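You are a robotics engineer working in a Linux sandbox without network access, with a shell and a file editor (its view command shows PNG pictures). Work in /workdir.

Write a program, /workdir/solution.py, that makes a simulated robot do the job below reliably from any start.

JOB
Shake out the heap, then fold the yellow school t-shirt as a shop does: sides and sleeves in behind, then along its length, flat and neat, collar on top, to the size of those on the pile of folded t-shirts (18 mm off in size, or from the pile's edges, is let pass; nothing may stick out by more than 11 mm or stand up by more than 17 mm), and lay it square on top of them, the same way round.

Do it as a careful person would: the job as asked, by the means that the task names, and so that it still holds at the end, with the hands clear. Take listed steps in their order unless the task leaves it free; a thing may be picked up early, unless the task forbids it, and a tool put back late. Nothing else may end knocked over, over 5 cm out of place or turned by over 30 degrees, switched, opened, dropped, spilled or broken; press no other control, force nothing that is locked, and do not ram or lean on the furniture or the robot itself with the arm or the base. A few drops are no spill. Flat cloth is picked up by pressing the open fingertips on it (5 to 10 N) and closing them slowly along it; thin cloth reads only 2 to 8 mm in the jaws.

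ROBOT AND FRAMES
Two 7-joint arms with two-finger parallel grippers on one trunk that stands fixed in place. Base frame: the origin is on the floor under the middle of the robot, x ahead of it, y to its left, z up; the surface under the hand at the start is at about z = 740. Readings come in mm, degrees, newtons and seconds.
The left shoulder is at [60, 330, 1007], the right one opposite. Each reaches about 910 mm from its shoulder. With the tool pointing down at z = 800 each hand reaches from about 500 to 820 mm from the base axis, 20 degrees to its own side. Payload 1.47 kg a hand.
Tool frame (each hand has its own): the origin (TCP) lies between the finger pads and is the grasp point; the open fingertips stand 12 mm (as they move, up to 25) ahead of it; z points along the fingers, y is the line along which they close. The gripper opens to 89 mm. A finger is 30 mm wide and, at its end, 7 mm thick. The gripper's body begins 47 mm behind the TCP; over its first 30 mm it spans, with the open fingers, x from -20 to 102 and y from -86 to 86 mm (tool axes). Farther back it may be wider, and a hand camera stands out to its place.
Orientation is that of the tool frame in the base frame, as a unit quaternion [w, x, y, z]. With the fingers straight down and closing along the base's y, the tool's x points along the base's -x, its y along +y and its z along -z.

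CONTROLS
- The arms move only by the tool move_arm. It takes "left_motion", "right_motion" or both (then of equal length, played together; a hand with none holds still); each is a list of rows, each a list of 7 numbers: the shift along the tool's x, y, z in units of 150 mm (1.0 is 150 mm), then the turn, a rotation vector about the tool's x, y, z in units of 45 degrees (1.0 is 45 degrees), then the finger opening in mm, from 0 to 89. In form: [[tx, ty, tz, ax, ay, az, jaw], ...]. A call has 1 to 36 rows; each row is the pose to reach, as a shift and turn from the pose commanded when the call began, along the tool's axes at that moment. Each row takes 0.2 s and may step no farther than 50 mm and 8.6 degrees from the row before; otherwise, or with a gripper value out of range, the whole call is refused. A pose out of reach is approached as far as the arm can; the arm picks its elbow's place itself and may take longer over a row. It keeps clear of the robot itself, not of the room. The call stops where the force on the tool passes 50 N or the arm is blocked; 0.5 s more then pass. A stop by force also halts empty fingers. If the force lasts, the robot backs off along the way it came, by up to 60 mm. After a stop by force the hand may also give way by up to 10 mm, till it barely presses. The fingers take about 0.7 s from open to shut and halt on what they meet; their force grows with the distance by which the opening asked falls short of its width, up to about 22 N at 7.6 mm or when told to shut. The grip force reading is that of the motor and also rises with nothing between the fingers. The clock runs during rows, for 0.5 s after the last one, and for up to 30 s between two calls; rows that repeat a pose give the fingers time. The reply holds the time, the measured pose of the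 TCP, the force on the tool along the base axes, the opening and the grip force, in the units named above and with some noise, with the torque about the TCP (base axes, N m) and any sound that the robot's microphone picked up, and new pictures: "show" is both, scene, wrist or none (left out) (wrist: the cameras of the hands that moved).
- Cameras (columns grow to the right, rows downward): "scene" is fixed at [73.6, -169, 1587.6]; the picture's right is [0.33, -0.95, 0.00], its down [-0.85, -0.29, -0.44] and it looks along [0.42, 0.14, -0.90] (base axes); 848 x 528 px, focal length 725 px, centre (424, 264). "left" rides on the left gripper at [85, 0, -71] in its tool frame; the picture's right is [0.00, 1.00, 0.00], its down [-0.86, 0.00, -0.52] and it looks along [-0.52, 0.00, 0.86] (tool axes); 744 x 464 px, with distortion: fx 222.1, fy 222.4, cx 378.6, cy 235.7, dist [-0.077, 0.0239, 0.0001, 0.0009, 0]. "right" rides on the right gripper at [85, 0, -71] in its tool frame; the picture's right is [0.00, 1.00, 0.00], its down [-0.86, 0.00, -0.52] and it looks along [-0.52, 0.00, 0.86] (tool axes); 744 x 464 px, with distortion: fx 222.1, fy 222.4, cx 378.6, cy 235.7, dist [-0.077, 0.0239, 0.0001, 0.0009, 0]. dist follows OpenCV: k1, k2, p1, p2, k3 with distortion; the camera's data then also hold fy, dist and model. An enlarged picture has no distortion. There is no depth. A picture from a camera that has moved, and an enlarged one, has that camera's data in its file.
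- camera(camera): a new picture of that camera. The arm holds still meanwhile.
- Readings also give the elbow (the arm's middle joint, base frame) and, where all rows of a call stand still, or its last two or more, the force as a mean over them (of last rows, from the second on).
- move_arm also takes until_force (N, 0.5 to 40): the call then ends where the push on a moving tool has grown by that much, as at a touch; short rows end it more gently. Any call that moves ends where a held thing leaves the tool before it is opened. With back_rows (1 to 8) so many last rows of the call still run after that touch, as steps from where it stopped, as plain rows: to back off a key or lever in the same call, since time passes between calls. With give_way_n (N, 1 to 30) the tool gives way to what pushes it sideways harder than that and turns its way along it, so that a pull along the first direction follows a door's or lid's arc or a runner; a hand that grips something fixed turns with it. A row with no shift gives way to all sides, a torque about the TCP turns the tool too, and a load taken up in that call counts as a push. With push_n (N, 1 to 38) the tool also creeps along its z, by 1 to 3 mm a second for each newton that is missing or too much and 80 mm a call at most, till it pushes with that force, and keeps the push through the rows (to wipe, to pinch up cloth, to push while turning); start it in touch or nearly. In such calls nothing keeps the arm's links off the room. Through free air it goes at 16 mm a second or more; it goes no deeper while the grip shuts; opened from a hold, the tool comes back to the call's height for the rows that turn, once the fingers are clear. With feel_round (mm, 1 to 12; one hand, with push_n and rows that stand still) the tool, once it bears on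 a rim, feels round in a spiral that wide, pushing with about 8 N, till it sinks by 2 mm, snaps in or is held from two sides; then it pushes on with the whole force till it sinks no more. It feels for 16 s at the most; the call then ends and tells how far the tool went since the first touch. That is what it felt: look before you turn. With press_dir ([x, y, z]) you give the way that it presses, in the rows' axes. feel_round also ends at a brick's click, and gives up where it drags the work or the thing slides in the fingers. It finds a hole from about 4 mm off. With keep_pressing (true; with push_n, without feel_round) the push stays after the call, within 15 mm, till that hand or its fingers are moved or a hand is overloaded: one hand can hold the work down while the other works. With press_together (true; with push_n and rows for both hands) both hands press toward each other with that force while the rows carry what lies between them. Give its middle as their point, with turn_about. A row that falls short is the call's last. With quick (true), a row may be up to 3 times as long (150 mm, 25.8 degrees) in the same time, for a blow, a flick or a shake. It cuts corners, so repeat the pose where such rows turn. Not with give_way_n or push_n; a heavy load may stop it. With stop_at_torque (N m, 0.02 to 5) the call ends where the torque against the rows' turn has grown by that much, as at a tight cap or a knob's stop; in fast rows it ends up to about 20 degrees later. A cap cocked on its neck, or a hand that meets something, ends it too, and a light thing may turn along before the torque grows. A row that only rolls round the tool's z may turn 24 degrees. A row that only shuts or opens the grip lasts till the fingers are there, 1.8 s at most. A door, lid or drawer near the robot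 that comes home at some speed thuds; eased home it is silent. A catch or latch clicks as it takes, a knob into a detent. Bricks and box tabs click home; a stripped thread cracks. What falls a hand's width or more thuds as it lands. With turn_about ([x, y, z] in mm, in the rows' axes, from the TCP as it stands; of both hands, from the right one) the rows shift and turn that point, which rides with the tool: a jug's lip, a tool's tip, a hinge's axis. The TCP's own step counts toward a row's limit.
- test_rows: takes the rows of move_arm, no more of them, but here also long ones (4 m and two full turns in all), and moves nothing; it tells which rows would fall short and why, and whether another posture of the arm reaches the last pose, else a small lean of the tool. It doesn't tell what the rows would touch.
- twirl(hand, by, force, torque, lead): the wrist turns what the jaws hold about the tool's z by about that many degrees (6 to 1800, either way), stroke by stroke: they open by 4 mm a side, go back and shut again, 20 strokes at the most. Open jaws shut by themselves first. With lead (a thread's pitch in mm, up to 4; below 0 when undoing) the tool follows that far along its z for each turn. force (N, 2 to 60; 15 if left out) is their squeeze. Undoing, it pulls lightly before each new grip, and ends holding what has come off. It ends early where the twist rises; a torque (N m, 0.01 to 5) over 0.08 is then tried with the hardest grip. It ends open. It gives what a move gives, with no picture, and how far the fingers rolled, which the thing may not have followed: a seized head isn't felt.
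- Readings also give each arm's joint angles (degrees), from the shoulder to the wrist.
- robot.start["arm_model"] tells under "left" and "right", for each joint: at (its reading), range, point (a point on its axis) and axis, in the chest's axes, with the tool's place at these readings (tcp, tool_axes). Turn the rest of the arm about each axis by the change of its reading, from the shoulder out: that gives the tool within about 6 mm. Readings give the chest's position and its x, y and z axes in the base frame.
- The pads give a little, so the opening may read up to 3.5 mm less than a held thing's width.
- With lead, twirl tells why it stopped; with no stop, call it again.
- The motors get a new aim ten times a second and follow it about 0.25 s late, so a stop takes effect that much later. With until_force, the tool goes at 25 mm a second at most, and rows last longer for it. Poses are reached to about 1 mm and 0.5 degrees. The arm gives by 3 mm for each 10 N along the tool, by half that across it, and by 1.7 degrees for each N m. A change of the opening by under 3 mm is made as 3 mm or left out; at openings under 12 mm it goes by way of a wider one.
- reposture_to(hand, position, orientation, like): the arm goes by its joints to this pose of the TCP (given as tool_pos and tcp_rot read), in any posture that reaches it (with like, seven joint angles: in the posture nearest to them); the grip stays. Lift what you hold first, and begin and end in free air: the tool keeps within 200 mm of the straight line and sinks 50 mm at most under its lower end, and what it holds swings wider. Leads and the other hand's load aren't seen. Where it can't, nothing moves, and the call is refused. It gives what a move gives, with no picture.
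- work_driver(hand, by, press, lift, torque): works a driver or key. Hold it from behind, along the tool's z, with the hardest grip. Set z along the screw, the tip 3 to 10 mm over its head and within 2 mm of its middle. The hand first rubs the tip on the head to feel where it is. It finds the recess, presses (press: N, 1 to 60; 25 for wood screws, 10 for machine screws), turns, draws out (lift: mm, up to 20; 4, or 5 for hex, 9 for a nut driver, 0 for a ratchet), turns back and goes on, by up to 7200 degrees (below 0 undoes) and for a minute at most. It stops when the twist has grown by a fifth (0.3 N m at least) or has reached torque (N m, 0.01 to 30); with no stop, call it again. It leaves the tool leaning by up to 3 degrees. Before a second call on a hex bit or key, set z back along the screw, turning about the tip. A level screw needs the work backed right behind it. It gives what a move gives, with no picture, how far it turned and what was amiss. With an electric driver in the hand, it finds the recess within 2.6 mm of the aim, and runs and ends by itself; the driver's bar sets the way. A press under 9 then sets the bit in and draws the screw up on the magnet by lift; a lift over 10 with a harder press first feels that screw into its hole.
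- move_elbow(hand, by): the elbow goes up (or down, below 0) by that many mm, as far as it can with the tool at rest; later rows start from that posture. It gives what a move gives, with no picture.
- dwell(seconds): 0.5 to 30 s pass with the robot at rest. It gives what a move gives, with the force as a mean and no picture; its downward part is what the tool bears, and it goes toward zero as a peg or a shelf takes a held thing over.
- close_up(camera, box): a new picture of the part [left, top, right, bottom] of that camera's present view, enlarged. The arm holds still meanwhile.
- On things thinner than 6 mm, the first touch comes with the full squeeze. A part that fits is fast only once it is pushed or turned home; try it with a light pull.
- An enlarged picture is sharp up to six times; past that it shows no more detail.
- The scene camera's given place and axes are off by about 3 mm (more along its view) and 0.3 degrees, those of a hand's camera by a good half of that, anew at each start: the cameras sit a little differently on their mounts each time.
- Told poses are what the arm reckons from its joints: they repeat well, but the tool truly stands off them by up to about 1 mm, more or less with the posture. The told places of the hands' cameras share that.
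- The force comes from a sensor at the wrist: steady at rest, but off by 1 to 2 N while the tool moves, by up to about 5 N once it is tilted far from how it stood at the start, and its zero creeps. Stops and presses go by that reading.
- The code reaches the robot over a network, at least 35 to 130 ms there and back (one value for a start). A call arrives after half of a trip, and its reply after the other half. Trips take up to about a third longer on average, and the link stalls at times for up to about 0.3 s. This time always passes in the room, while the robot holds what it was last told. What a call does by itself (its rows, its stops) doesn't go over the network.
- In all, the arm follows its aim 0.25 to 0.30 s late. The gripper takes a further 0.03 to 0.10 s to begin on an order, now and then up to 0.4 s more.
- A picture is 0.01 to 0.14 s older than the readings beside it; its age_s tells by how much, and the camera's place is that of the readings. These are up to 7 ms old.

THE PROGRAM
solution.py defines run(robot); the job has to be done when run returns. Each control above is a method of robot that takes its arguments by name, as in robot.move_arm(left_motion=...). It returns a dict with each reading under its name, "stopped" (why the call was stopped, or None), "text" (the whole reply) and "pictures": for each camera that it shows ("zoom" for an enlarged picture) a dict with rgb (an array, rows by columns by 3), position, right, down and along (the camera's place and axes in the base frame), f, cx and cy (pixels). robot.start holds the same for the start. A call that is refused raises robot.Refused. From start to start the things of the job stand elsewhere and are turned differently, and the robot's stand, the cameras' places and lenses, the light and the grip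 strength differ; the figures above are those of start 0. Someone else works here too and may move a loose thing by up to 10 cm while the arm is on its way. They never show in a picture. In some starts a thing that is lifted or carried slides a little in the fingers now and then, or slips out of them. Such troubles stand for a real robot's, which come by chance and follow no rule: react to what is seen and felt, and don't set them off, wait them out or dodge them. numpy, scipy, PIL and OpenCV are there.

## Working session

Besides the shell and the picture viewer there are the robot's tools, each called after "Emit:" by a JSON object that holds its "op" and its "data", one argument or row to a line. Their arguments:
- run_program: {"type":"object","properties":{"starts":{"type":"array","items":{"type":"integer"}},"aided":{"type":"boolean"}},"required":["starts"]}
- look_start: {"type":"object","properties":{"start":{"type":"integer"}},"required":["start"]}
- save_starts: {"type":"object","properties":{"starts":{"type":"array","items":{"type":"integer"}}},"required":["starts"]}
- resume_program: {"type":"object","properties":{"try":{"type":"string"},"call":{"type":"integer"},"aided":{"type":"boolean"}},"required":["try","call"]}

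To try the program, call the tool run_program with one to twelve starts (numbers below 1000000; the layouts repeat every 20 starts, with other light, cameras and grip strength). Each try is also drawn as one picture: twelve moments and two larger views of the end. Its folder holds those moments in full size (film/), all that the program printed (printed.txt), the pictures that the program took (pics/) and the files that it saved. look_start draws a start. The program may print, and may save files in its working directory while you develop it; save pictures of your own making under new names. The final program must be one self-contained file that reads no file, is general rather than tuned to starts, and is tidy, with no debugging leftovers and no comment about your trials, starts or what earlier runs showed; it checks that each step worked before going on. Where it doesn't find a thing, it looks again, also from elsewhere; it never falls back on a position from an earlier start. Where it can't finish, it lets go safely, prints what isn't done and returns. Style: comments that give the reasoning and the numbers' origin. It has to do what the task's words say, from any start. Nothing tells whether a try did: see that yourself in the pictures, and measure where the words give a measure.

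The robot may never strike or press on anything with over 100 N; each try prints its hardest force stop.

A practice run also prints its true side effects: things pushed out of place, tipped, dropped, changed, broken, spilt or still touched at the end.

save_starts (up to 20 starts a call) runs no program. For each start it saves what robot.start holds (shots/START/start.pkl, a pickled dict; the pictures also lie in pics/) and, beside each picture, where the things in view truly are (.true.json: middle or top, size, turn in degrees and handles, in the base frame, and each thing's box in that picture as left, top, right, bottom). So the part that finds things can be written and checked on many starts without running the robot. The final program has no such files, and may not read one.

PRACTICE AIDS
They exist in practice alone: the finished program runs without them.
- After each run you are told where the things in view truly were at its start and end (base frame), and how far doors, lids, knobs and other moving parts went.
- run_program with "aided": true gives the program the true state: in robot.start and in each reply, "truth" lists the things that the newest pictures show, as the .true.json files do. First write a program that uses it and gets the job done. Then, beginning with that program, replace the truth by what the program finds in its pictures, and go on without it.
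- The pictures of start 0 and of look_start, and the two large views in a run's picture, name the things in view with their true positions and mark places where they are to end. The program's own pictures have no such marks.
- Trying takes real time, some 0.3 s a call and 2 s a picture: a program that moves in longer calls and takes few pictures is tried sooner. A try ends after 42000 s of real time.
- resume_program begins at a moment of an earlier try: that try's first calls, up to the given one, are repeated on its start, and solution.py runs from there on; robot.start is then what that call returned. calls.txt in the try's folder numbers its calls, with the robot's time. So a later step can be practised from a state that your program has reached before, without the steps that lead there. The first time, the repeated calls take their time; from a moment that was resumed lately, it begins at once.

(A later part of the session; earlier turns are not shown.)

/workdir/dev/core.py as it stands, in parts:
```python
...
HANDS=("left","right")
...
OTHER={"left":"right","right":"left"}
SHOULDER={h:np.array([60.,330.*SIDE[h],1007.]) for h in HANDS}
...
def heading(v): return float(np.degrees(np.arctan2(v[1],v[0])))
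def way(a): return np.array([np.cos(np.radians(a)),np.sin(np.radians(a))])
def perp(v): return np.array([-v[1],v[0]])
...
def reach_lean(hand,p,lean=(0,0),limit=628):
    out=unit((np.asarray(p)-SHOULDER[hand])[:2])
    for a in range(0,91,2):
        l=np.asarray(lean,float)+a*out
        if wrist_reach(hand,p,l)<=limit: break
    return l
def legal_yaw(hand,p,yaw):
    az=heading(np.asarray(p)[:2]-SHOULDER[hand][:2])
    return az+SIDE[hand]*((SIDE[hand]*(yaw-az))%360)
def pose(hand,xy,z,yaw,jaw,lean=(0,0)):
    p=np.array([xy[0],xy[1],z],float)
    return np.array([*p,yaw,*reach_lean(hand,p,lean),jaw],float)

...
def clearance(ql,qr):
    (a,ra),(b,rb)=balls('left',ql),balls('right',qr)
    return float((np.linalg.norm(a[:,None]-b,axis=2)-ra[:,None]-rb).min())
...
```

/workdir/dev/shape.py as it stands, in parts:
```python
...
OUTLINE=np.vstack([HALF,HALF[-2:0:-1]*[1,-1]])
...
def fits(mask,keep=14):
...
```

View /workdir/view/o.png

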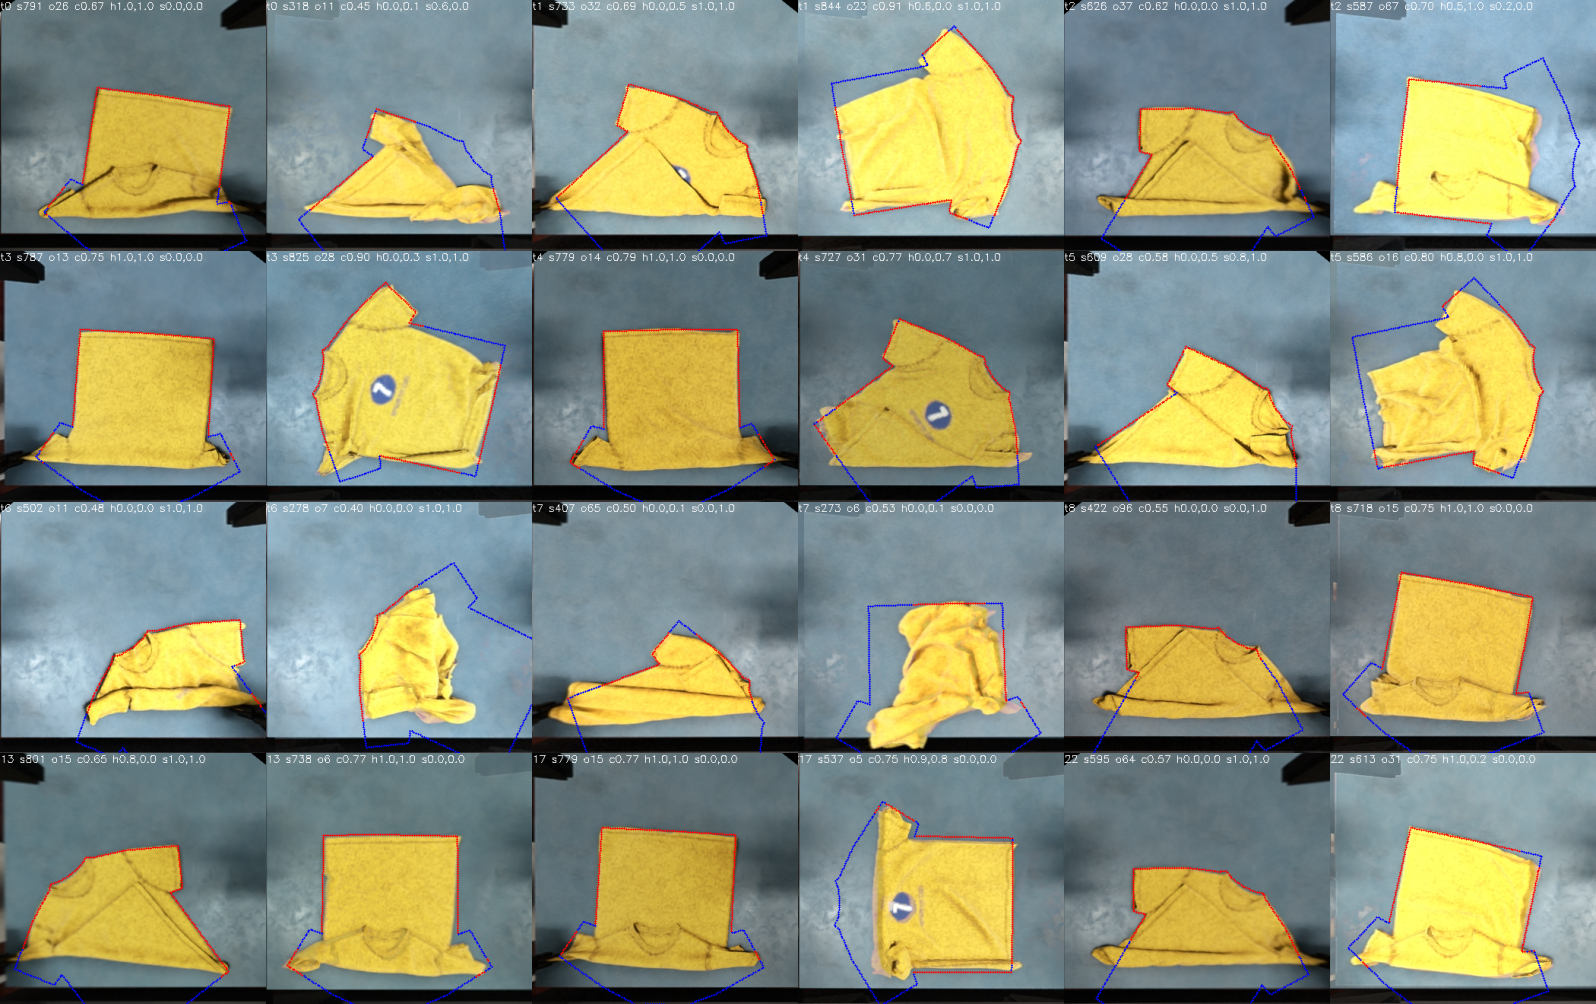

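```bash
cd /workdir
cat > dev/t_geo.py <<'EOF'
exec(open('dev/core.py').read()); exec(open('dev/shape.py').read())
def bestyaw(h,xy,close):
    az=heading(np.asarray(xy)-SHOULDER[h][:2])
    return [legal_yaw(h,xy,heading(close)+k) for k in (90,-90)]
def side(C,th,s):
    hd=way(th); n=perp(hd)*s; P=lambda dn,v:C+(dn-233)*hd+v*n
    best=(-999,0,'')
    for hh in HANDS:
        hs=OTHER[hh]; path=[(P(440,170-t*105),P(165,235-t*250),765+np.sin(np.pi*t)*30,765+np.sin(np.pi*t)*90) for t in (0,.33,.66,1)]
        lean=max(np.linalg.norm(reach_lean(h,[*p,765],limit=638)) for h,p in ((hh,path[0][0]),(hs,path[0][1])))
        for y1 in bestyaw(hh,path[0][0],n):
            for y2 in bestyaw(hs,path[0][1],n):
                g=min(clearance(*[{hh:pose(hh,a,za,y1,40),hs:pose(hs,b,zb,y2,40)}[h] for h in HANDS]) for a,b,za,zb in path)
                if min(g,60)-3*lean>min(best[0],60)-3*best[1]: best=(round(g),round(lean),hh[0])
    return best
for th in (180,170,160,0,15,25,35,45,60,90):
    res=[]
    for cx in (450,480,510):
        for cy in (0,30,60,90):
            C=np.array([cx,cy]); hd=way(th); O=C+(OUTLINE[:,:1]-233)*hd+OUTLINE[:,1:]*perp(hd)
            if O[:,0].min()<205 or O[:,1].min()<-262 or O[:,1].max()>415: continue
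            a,b=side(C,th,1),side(C,th,-1); res.append((min(min(a[0],60)-3*a[1],min(b[0],60)-3*b[1]),cx,cy,a,b))
    res.sort(reverse=True); print(th,res[:3])
EOF
python3 dev/t_geo.py
```

```text
180 [(40, 450, 30, (54, 0, 'r'), (40, 0, 'r')), (39, 450, 60, (52, 0, 'r'), (39, 0, 'r')), (38, 450, 90, (51, 0, 'r'), (38, 0, 'r'))]
170 [(23, 480, 90, (62, 0, 'l'), (23, 0, 'r')), (20, 480, 60, (59, 0, 'l'), (20, 0, 'r')), (17, 480, 30, (57, 0, 'l'), (17, 0, 'r'))]
160 [(-5, 510, 60, (80, 0, 'l'), (-5, 0, 'r')), (-5, 510, 30, (76, 0, 'l'), (-5, 0, 'r')), (-11, 510, 90, (84, 0, 'l'), (-5, 2, 'r'))]
0 [(-38, 450, 30, (-38, 0, 'l'), (-25, 0, 'r')), (-43, 450, 60, (-43, 0, 'l'), (-18, 0, 'r')), (-51, 480, 30, (-51, 0, 'l'), (-36, 0, 'r'))]
15 [(0, 450, 60, (3, 0, 'l'), (24, 8, 'l')), (-3, 450, 30, (10, 0, 'l'), (27, 10, 'l')), (-4, 450, 90, (-4, 0, 'l'), (21, 4, 'l'))]
25 [(30, 450, 30, (38, 0, 'l'), (54, 8, 'l')), (29, 450, 60, (29, 0, 'l'), (49, 6, 'l')), (20, 450, 90, (20, 0, 'l'), (43, 2, 'l'))]
35 [(42, 480, 90, (43, 0, 'l'), (61, 6, 'l')), (36, 480, 60, (53, 0, 'l'), (67, 8, 'l')), (24, 480, 30, (63, 0, 'l'), (73, 12, 'l'))]
45 [(54, 480, 90, (72, 0, 'l'), (87, 2, 'l')), (48, 480, 60, (81, 0, 'l'), (95, 4, 'l')), (42, 480, 30, (88, 0, 'l'), (101, 6, 'l'))]
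60 [(54, 510, 90, (101, 0, 'l'), (115, 2, 'l')), (54, 510, 60, (105, 0, 'l'), (116, 2, 'l')), (48, 510, 30, (105, 0, 'l'), (116, 4, 'l'))]
90 [(60, 480, 0, (105, 0, 'l'), (115, 0, 'l')), (54, 480, 30, (105, 0, 'l'), (115, 2, 'l')), (48, 480, 60, (105, 0, 'l'), (117, 4, 'l'))]
```

```bash
cd /workdir; ls; cat dev/core.py
```

```text
dev
pics
runs
shots
solution.py
start0
view
import time, os, json
import numpy as np, cv2
from scipy.spatial.transform import Rotation as Rot

HANDS=("left","right")
SIDE={"left":1.,"right":-1.}
OTHER={"left":"right","right":"left"}
SHOULDER={h:np.array([60.,330.*SIDE[h],1007.]) for h in HANDS}
TABLE=740.
DOWN=np.diag([-1.,1.,-1.])
_log=open('log.txt','a') if os.path.exists('printed.txt') else None
def log(*a):
    s=' '.join(str(np.round(x,1).tolist()) if isinstance(x,(np.ndarray,float,np.floating)) else str(x) for x in a)
    if _log: _log.write(s+'\n'); _log.flush()
    else: print(s)
def unit(v):
    v=np.asarray(v,float); return v/max(np.linalg.norm(v),1e-9)
def heading(v): return float(np.degrees(np.arctan2(v[1],v[0])))
def way(a): return np.array([np.cos(np.radians(a)),np.sin(np.radians(a))])
def perp(v): return np.array([-v[1],v[0]])
def tip(jaw): return np.sqrt(55.**2-(jaw/2-8.9)**2)-29.7
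def orient(yaw,lean):
    return Rot.from_rotvec([lean[1],-lean[0],0],degrees=True).as_matrix()@Rot.from_euler('z',yaw,degrees=True).as_matrix()@DOWN
def wrist_reach(hand,p,lean):
    z=orient(0,lean)[:,2]; v=np.asarray(p)-247*z-SHOULDER[hand]
    along=v@z; return np.hypot(along,np.linalg.norm(v-along*z)-76)
def reach_lean(hand,p,lean=(0,0),limit=628):
    out=unit((np.asarray(p)-SHOULDER[hand])[:2])
    for a in range(0,91,2):
        l=np.asarray(lean,float)+a*out
        if wrist_reach(hand,p,l)<=limit: break
    return l
def legal_yaw(hand,p,yaw):
    az=heading(np.asarray(p)[:2]-SHOULDER[hand][:2])
    return az+SIDE[hand]*((SIDE[hand]*(yaw-az))%360)
def pose(hand,xy,z,yaw,jaw,lean=(0,0)):
    p=np.array([xy[0],xy[1],z],float)
    return np.array([*p,yaw,*reach_lean(hand,p,lean),jaw],float)

def balls(hand,q):
    R=orient(q[3],q[4:6]); j=q[6]/2
    own=np.array([[0,j,-3,22],[0,-j,-3,22],[0,j+18,-60,30],[0,-j-18,-60,30],[0,0,-100,55],[0,0,-160,48],[0,0,-230,55],[88,0,-75,30],[55,0,-115,24]],float)
    P=q[:3]+own[:,:3]@R.T; S=SHOULDER[hand]; z=R[:,2]
    v=q[:3]-247*z-S; W=S+v-76*unit(v-(v@z)*z)
    d=np.clip(np.linalg.norm(W-S),100,648); e=unit(W-S); a=(298**2-351**2+d*d)/(2*d)
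    E=S+a*e+np.sqrt(max(298**2-a*a,0))*unit(np.array([0,0,1.])-e[2]*e)
    arm=[W+(E-W)*t for t in np.linspace(0,1,6)]+[E+(S-E)*t for t in np.linspace(.25,1,4)]+[S-[0,0,k] for k in (90,180)]
    return np.vstack([P,arm]),np.r_[own[:,3],np.full(len(arm),66.)]
def clearance(ql,qr):
    (a,ra),(b,rb)=balls('left',ql),balls('right',qr)
    return float((np.linalg.norm(a[:,None]-b,axis=2)-ra[:,None]-rb).min())
class Unsafe(Exception): pass

class Arms:
    def __init__(s,robot):
        s.robot=robot; s.last=robot.start; s.cmd={}; s.n=0
        for h in HANDS:
            s.cmd[h]=np.array([0,0,0,0,0,0,89. if s.opening(h)>80 else (0. if s.opening(h)<20 else s.opening(h))]); s.sync(h,True)
    def opening(s,h): return s.last[h+'_opening']
    def force(s,h): return np.array(s.last[h+'_contact_force'],float)
    def pos(s,h): return np.array(s.last[h+'_tool_pos'],float)
    def rot(s,h):
        w,x,y,z=s.last[h+'_tcp_rot']; return Rot.from_quat([x,y,z,w]).as_matrix()
    def sync(s,h,first=False):
        R=s.rot(h); z=R[:,2]; lean=unit(z[:2])*np.degrees(np.arccos(np.clip(-z[2],-1,1)))
        M=orient(0,lean)@DOWN; yaw=heading((M.T@R@DOWN)[:,0])
        near=SIDE[h]*(180+s.last[h+'_joint angles'][6])+heading(s.pos(h)-SHOULDER[h]) if first else s.cmd[h][3]
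        s.cmd[h]=np.array([*s.pos(h),near+(yaw-near+180)%360-180,*lean,s.cmd[h][6]])
    def play(s,rows,**kw):
        n=len(next(iter(rows.values())))
        gap=s.gap(rows)
        if gap<min(5,clearance(s.cmd['left'],s.cmd['right'])-1): raise Unsafe(f'gap {gap:.0f}')
        for i in range(0,n,36):
            args={}; quick=False
            for h,L in rows.items():
                p0,R0=s.cmd[h][:3],orient(s.cmd[h][3],s.cmd[h][4:6]); out=[]; pp,Rp=p0,R0
                for q in L[i:i+36]:
                    R=orient(q[3],q[4:6])
                    quick|=np.linalg.norm(q[:3]-pp)>49.5 or np.degrees(Rot.from_matrix(Rp.T@R).magnitude())>8.5
                    out.append([float(v) for v in (*(R0.T@(q[:3]-p0)/150),*(Rot.from_matrix(R0.T@R).as_rotvec(degrees=True)/45),np.clip(q[6],0,89))])
                    pp,Rp=q[:3],R
                args[h+'_motion']=out
            if quick: args['quick']=True
            t=time.time(); c0=s.last['clock']
            r=s.last=s.robot.move_arm(**args,**kw); s.n+=1
            odd=[l for l in r['text'].split('\n') if 'reach' in l or 'sound' in l or 'slip' in l or 'short' in l]
            log(f"  #{s.n} rows {len(out)}{'q' if quick else ''} t {r['clock']} dt {r['clock']-c0:.1f} real {time.time()-t:.0f} gap {gap:.0f}",r['stopped'] or '',*odd)
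            for h,L in rows.items():
                s.cmd[h]=L[i:i+36][-1].copy()
                off=np.linalg.norm(s.pos(h)-s.cmd[h][:3]); offr=np.degrees(Rot.from_matrix(s.rot(h).T@orient(s.cmd[h][3],s.cmd[h][4:6])).magnitude())
                log('     ',h,s.cmd[h],'off %.1f %.1f'%(off,offr),'open',s.opening(h),'F',s.force(h))
                if r['stopped'] or off>8 or offr>3: s.sync(h)
            if r['stopped']: break
        return r
    def gap(s,rows):
        n=len(next(iter(rows.values())))
        return min(clearance(*(rows[h][k] if h in rows else s.cmd[h] for h in HANDS)) for k in range(n))
    def go(s,*legs,**kw): return s.play(s.rows(legs),**kw)
    def rows(s,legs):
        """legs: dict(left=pose,right=pose,step=mm per row,rows=min rows)"""
        hands=[h for h in HANDS if any(h in g for g in legs)]
        cur={h:s.cmd[h].copy() for h in hands}; rows={h:[] for h in hands}
        for g in legs:
            nxt={h:np.asarray(g.get(h,cur[h]),float) for h in hands}; step=g.get('step',48.); n=g.get('rows',1)
            for h in hands:
                d=nxt[h]-cur[h]
                n=max(n,np.linalg.norm(d[:3])/step,np.linalg.norm(d[3:6])/g.get('turn',8. if step<50 else 22.))
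            n=int(np.ceil(n-1e-6))
            for h in hands: rows[h]+=[cur[h]+(nxt[h]-cur[h])*k/n for k in range(1,n+1)]
            cur=nxt
        return rows
    def at(s,h,xy=None,z=None,yaw=None,jaw=None,lean=(0,0)):
        c=s.cmd[h]
        return pose(h,c[:2] if xy is None else xy,c[2] if z is None else z,c[3] if yaw is None else yaw,c[6] if jaw is None else jaw,lean)
    def look(s,cam):
        r=s.robot.camera(camera=cam); s.truth=r.get('truth'); s.n+=1
        return r['pictures'][cam]

def project(pic,P):
    d=np.asarray(P,float)-np.asarray(pic['position'])
    z=d@np.asarray(pic['along']); ok=z>1; zz=np.where(ok,z,1)
    x=d@np.asarray(pic['right'])/zz; y=d@np.asarray(pic['down'])/zz
    if pic.get('dist') is not None:
        k1,k2,p1,p2,k3=pic['dist']; r2=x*x+y*y; ok&=r2<6
        g=1+k1*r2+k2*r2**2+k3*r2**3
        x,y=x*g+2*p1*x*y+p2*(r2+2*x*x), y*g+p1*(r2+2*y*y)+2*p2*x*y
    return np.where(ok,pic['cx']+pic['f']*x,-1e4),np.where(ok,pic['cy']+pic.get('fy',pic['f'])*y,-1e4)
CELL=2.; X1,Y1=960.,520.
GRID=np.stack(np.meshgrid(X1-CELL*np.arange(430),Y1-CELL*np.arange(660),indexing='ij'),-1)
def rectify(pic,img,z):
    u,v=project(pic,np.dstack([GRID,np.full(GRID.shape[:2],z)]))
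    return cv2.remap(img,u.astype('f4'),v.astype('f4'),cv2.INTER_LINEAR)
def yellowness(rgb):
    r,g,b=np.moveaxis(rgb.astype('f4'),-1,0)
    return (np.minimum(r,g)-b)/(np.maximum(r,g)+12)
def yellow_map(pic,z=TABLE+3): return rectify(pic,yellowness(pic['rgb']),z)>.3
def biggest(mask):
    n,lab,st,_=cv2.connectedComponentsWithStats(mask.astype('u1'))
    return lab==1+np.argmax(st[1:,4]) if n>1 else mask
```

```bash
cd /workdir; cat dev/e4.py; cat dev/shape.py; cat dev/mock.py; ls dev runs
```

```text
START=int(os.getcwd().split('start')[-1].split('_')[0]) if 'start' in os.getcwd() else 0
def shirt(A):
    for src in (getattr(A,'truth',None),A.last.get('truth')):
        for t in src or []:
            if 'own_corners' in t: return t
def snap(A,tag,cams=('scene','left','right')):
    pics={}; t=None
    for c in cams:
        pics[c]=A.look(c); t=shirt(A) or t
    log('SNAP',tag,'n',A.n,'own',t and t['own_corners'],'neck',t and t['neck'],'open',t and t['lies_open'],'top',t and t['top_z'])
    return pics,t
OUT={h:SIDE[h]*270 for h in HANDS}
def view_pose(h,y=None,x=430,z=1120): return pose(h,(x,50+SIDE[h]*280 if y is None else y),z,OUT[h],89,(0,-12*SIDE[h]))
def pinch_legs(A,h,xy,close_dir,jaw=60,press=2.,base=TABLE):
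    az=heading(np.asarray(xy)-SHOULDER[h][:2]); best=None
    z=lambda j: base+tip(j)-press
    for k in (90,-90):
        yaw=legal_yaw(h,xy,heading(close_dir)+k)
        if abs(SIDE[h]*(yaw-az)-180)>165: continue
        P=lambda zz,j: pose(h,xy,zz,yaw,j)
        legs=[{h:P(z(jaw)+70,jaw),'step':140},{h:P(z(jaw)+8,jaw)},{h:P(z(jaw),jaw),'rows':2}]
        legs+=[{h:P(z(j),j)} for j in (jaw/2,0)]
        legs+=[{h:P(z(0)+2,0)},{h:P(z(0)+30,0)}]
        cost=abs(yaw-SIDE[h]*240)-10*min(A.gap(A.rows(legs)),40)
        if best is None or cost<best[0]: best=cost,legs
    return best[1]
def tail(pics,score):
    m=biggest(np.any([yellow_map(p) for p in pics],0)); P=GRID[m]
    T=P[np.argmax(score(P))]
    return T,unit(P[np.linalg.norm(P-T,axis=1)<45].mean(0)-T)
def shake(poses,n=2,dz=130):
    lo={h:q-[0,0,dz,0,0,0,0] for h,q in poses.items()}
    return [lo|{'step':140},poses|{'step':140},{'rows':1}]*n
def stretch(A,more,f=3.):
    l,r=A.cmd['left'],A.cmd['right']; d=unit((l-r)[:2])*more/2
    A.go(dict(left=A.at('left',l[:2]+d),right=A.at('right',r[:2]-d),step=6),until_force=f)
    w=np.linalg.norm((A.cmd['left']-A.cmd['right'])[:2]); log('stretched to',w); return w/2
def run(robot):
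    try: job(robot)
    except Unsafe as e: print('unsafe',e)
def job(robot):
    A=Arms(robot)
    c=GRID[biggest(yellow_map(robot.start['pictures']['right'],790)&yellow_map(robot.start['pictures']['left'],790))].mean(0)
    A.go(dict(right=A.at('right',c,930,-180,89),left=view_pose('left',520),step=140),dict(right=A.at('right',c,800,-180,89)),dict(right=A.at('right',jaw=0,xy=c,z=800,yaw=-180)))
    hi=A.at('right',(440,200),1220,-230)
    A.go({'right':A.at('right',z=950),'step':90},{'right':hi,'step':120},*shake({'right':hi}),{'right':A.at('right',(440,240),1050,-230),'step':90},
         {'right':A.at('right',(440,-220),810,-230),'step':80},{'right':A.at('right',(440,-220),810,-230,70)},
         {'right':A.at('right',(440,-230),920,-230,89),'step':140},dict(right=view_pose('right',-330),left=view_pose('left',230),step=140))
    pics,t=snap(A,'laid0')
    T,inw=tail([pics['left']],lambda P:P[:,1]); log('tail',T,inw)
    A.go(*pinch_legs(A,'left',T+inw*20,perp(inw)))
    hi=A.at('left',(440,-60),1380,250)
    A.go({'left':A.at('left',z=1000),'right':view_pose('right',-480,z=1050),'step':100},{'left':hi,'step':120},{'rows':2})
    snap(A,'hang',('right',))
    A.go(*shake({'left':hi},2),{'rows':1})
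    snap(A,'hang shaken',('right',))
    A.go({'left':A.at('left',(440,-130),1240,250),'step':90},{'left':A.at('left',(420,540),830,270),'right':view_pose('right',-100,z=1080),'step':80})
    pics,t=snap(A,'laid1'); e=A.cmd['left'][:2]
    T,inw=tail([pics['right']],lambda P:np.linalg.norm(P-e,axis=1)*(P[:,1]<350)); log('tail',T,inw)
    g=T+inw*20; w=np.linalg.norm(g-e)/2; yc=70
    A.go(*pinch_legs(A,'right',g,perp(inw)))
    two=lambda x,z,w: dict(left=A.at('left',(x,yc+w),z,270),right=A.at('right',(x,yc-w),z,-270))
    A.go(two(480,1150,w)|{'step':100})
    w=stretch(A,260)
    snap(A,'diag taut',('left',))
    A.go(*shake(two(480,1150,w-12),1),two(690,1100,w-5)|{'step':90},two(290,790,w-5)|{'step':70})
    pics,t=snap(A,'diaglaid')
    own=np.array(t['own_corners']); near={x:int(np.argmin(np.linalg.norm(own-A.pos(x),axis=1))) for x in HANDS}
    log('held',near,*[np.linalg.norm(own-A.pos(x),axis=1) for x in HANDS])
    o=HANDS[START%2]; h=OTHER[o]
    A.go({o:A.at(o,jaw=70)},{o:A.at(o,z=900,jaw=89),'step':140},{o:view_pose(o,yc+SIDE[o]*220,450),'step':140})
    pics,t=snap(A,'diagview')
    A.robot.close_up(camera=o,box=[190,0,570,300]); A.n+=1
    T,inw=tail([pics[o]],lambda P:P[:,0]*(P[:,0]<850)); log('third',T,inw)
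    g=T+inw*15; w=np.linalg.norm(g-A.cmd[h][:2])/2-10
    A.go(*pinch_legs(A,o,g,perp(inw),45))
    A.go(two(480,1270,w)|{'step':100},*shake(two(480,1270,w),1))
    w=stretch(A,240)
    snap(A,'third taut',('left','right'))
    A.go(*shake(two(480,1270,w-10),2),two(760,1220,w-3)|{'step':90},{'rows':1},two(290,800,w-3)|{'step':70},two(285,772,w-3))
    snap(A,'flat0',('left',))
    A.go({x:A.at(x,jaw=50) for x in HANDS},{x:A.at(x,z=880,jaw=60) for x in HANDS}|{'step':140},{x:view_pose(x,x=480) for x in HANDS}|{'step':140})
    snap(A,'flat')
    for x in HANDS: A.robot.close_up(camera=x,box=[190,0,570,300])

# Outline of the flat shirt, one half, as (down from the collar's tips, out from the middle line).
HALF=np.array([(12,0),(9,35),(0,59),(11,70),(47,150),(122,269),(218,211),(208,179),(466,176),(468,0)],float)
OUTLINE=np.vstack([HALF,HALF[-2:0:-1]*[1,-1]])
def resample(poly,step):
    P=np.vstack([poly,poly[:1]]); s=np.r_[0,np.cumsum(np.linalg.norm(np.diff(P,axis=0),axis=1))]
    t=np.arange(0,s[-1],step); return np.stack([np.interp(t,s,P[:,k]) for k in (0,1)],1)
def normals(P,k=2):
    d=np.roll(P,-k,0)-np.roll(P,k,0); n=np.stack([d[:,1],-d[:,0]],1); n/=np.linalg.norm(n,axis=1)[:,None]+1e-9
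    return n*np.sign(np.sum(P[:,0]*np.roll(P[:,1],-1)-P[:,1]*np.roll(P[:,0],-1)))
def cells(P): return (np.array([X1,Y1])-P)/CELL
def outline_of(mask):
    cs,_=cv2.findContours(mask.astype('u1'),cv2.RETR_EXTERNAL,cv2.CHAIN_APPROX_NONE)
    c=max(cs,key=cv2.contourArea)[:,0,::-1]
    P=resample(np.array([X1,Y1])-c*CELL,3.); return P+normals(P,3)*CELL/2
def fill(poly):
    m=np.zeros(GRID.shape[:2],'u1'); cv2.fillPoly(m,[np.round(cells(poly)[:,::-1]*16).astype('i4')],1,shift=4); return m>0
def turn2(a): c,s=np.cos(a),np.sin(a); return np.array([[c,-s],[s,c]])
EDGE=resample(OUTLINE,6.); EDGE_N=normals(EDGE,1)
from scipy.spatial import cKDTree
class Fit:
    def __init__(s,rim,tree,a,t):
        P,N=rim
        for reach in (25,18,12,9,7,7):
            E=EDGE@turn2(a).T+t; EN=EDGE_N@turn2(a).T
            d,i=tree.query(np.hstack([E,25*EN])); ok=d<reach+6
            if ok.sum()<10: break
            c=E[ok].mean(0); n=N[i[ok]]; e=E[ok]-c
            J=np.c_[n,(e[:,0]*n[:,1]-e[:,1]*n[:,0])/150]; r=np.sum((P[i[ok]]-E[ok])*n,1)
            x=np.linalg.solve(J.T@J+.5*np.eye(3),J.T@r); da=x[2]/150
            t=turn2(da)@(t-c)+c+x[:2]; a+=da
        s.a,s.t=a,t
        d,i=tree.query(np.hstack([s.place(EDGE),25*EDGE_N@turn2(a).T])); s.d=d
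        s.match=np.exp(-(d/9)**2); s.score=6*s.match.sum()
    def place(s,p): return np.asarray(p,float)@turn2(s.a).T+s.t
    def local(s,p): return (np.asarray(p,float)-s.t)@turn2(s.a)
    def shown(s,p,r=50):
        return float(np.mean(s.d[np.linalg.norm(EDGE-p,axis=1)<r]<14))
def fits(mask,keep=14):
    P=outline_of(mask); N=normals(P,3); tree=cKDTree(np.hstack([P,25*N])); cand=[]
    Ps,Ns=P[::3],N[::3]
    for a in np.radians(np.arange(0,360,5)):
        E=EDGE[::2]@turn2(a).T; i,j=np.nonzero(EDGE_N[::2]@turn2(a).T@Ns.T>.97)
        T=Ps[j]-E[i]; k=((T+600)//8).astype(int)
        H=np.zeros((300,300),'f4'); np.add.at(H,tuple(np.clip(k,0,299).T),1); H=cv2.GaussianBlur(H,(5,5),.9)
        b=np.unravel_index(np.argmax(H),H.shape); cand.append((H[b],a,np.array(b)*8.-596))
    cand.sort(key=lambda c:-c[0]); out=[Fit((P,N),tree,a,t) for _,a,t in cand[:keep]]
    for f in out:
        m=fill(f.place(OUTLINE)); f.outside=(mask&~m).sum()*CELL**2; f.cover=(mask&m).sum()/m.sum()
    return sorted(out,key=lambda f:-(f.score-f.outside/100))
"""Kinematic dry run: checks row limits, reach and python errors without the simulator."""
import pickle, sys, numpy as np, copy
from scipy.spatial.transform import Rotation as Rot
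class Refused(Exception): pass
class Mock:
    Refused=Refused
    def __init__(s,n=0):
        s.start=pickle.load(open(f'/workdir/shots/{n}/start.pkl','rb')); s.st={k:copy.deepcopy(v) for k,v in s.start.items()}
        import json; s.st['truth']=s.start['truth']=json.load(open(f'/workdir/shots/{n}/pics/000_scene.true.json'))['things']
    def move_arm(s,left_motion=None,right_motion=None,quick=False,**kw):
        for h,M in (('left',left_motion),('right',right_motion)):
            if M is None: continue
            assert 1<=len(M)<=36
            w,x,y,z=s.st[h+'_tcp_rot']; R0=Rot.from_quat([x,y,z,w]); p0=np.array(s.st[h+'_tool_pos']); pp,Rp=p0,R0
            for r in M:
                p=p0+R0.apply(np.array(r[:3])*150); R=R0*Rot.from_rotvec(np.array(r[3:6])*45,degrees=True); k=3 if quick else 1
                assert np.linalg.norm(p-pp)<=50*k and np.degrees((Rp.inv()*R).magnitude())<=8.6*k and 0<=r[6]<=89,(h,np.linalg.norm(p-pp),np.degrees((Rp.inv()*R).magnitude()))
                zz=R.apply([0,0,1]); v=p-247*zz-[60,330 if h=='left' else -330,1007]; a=v@zz; d=np.hypot(a,np.linalg.norm(v-a*zz)-76)
                if d>645: print('   !!! reach',h,p.round(),round(d))
                pp,Rp=p,R
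            x,y,z,w=R.as_quat(); s.st[h+'_tcp_rot']=[w,x,y,z]; s.st[h+'_tool_pos']=p.tolist(); s.st[h+'_opening']=max(r[6],4); n=len(M)
        s.st['clock']=round(s.st['clock']+.2*n+.6,1); s.st['text']=''
        return dict(s.st)
    def camera(s,camera): return dict(s.st)
    def close_up(s,camera,box): return dict(s.st,pictures={"zoom":s.st["pictures"][camera]})
if __name__=='__main__':
    g={}; exec(open('/workdir/solution.py').read(),g); g['run'](Mock())
dev:
base.py
core.py
e1.py
e2.py
e3.py
e4.py
mock.py
shape.py
sheet.py
t_fit.py
t_geo.py
vis.py

runs:
002_start0
003_start0
003_start1
003_start2
003_start3
003_start4
003_start5
003_start6
003_start7
004_start0
004_start1
004_start2
004_start3
004_start4
004_start5
004_start6
004_start7
005_start0
005_start1
005_start13
005_start17
005_start2
005_start22
005_start3
005_start4
005_start5
005_start6
005_start7
005_start8
```

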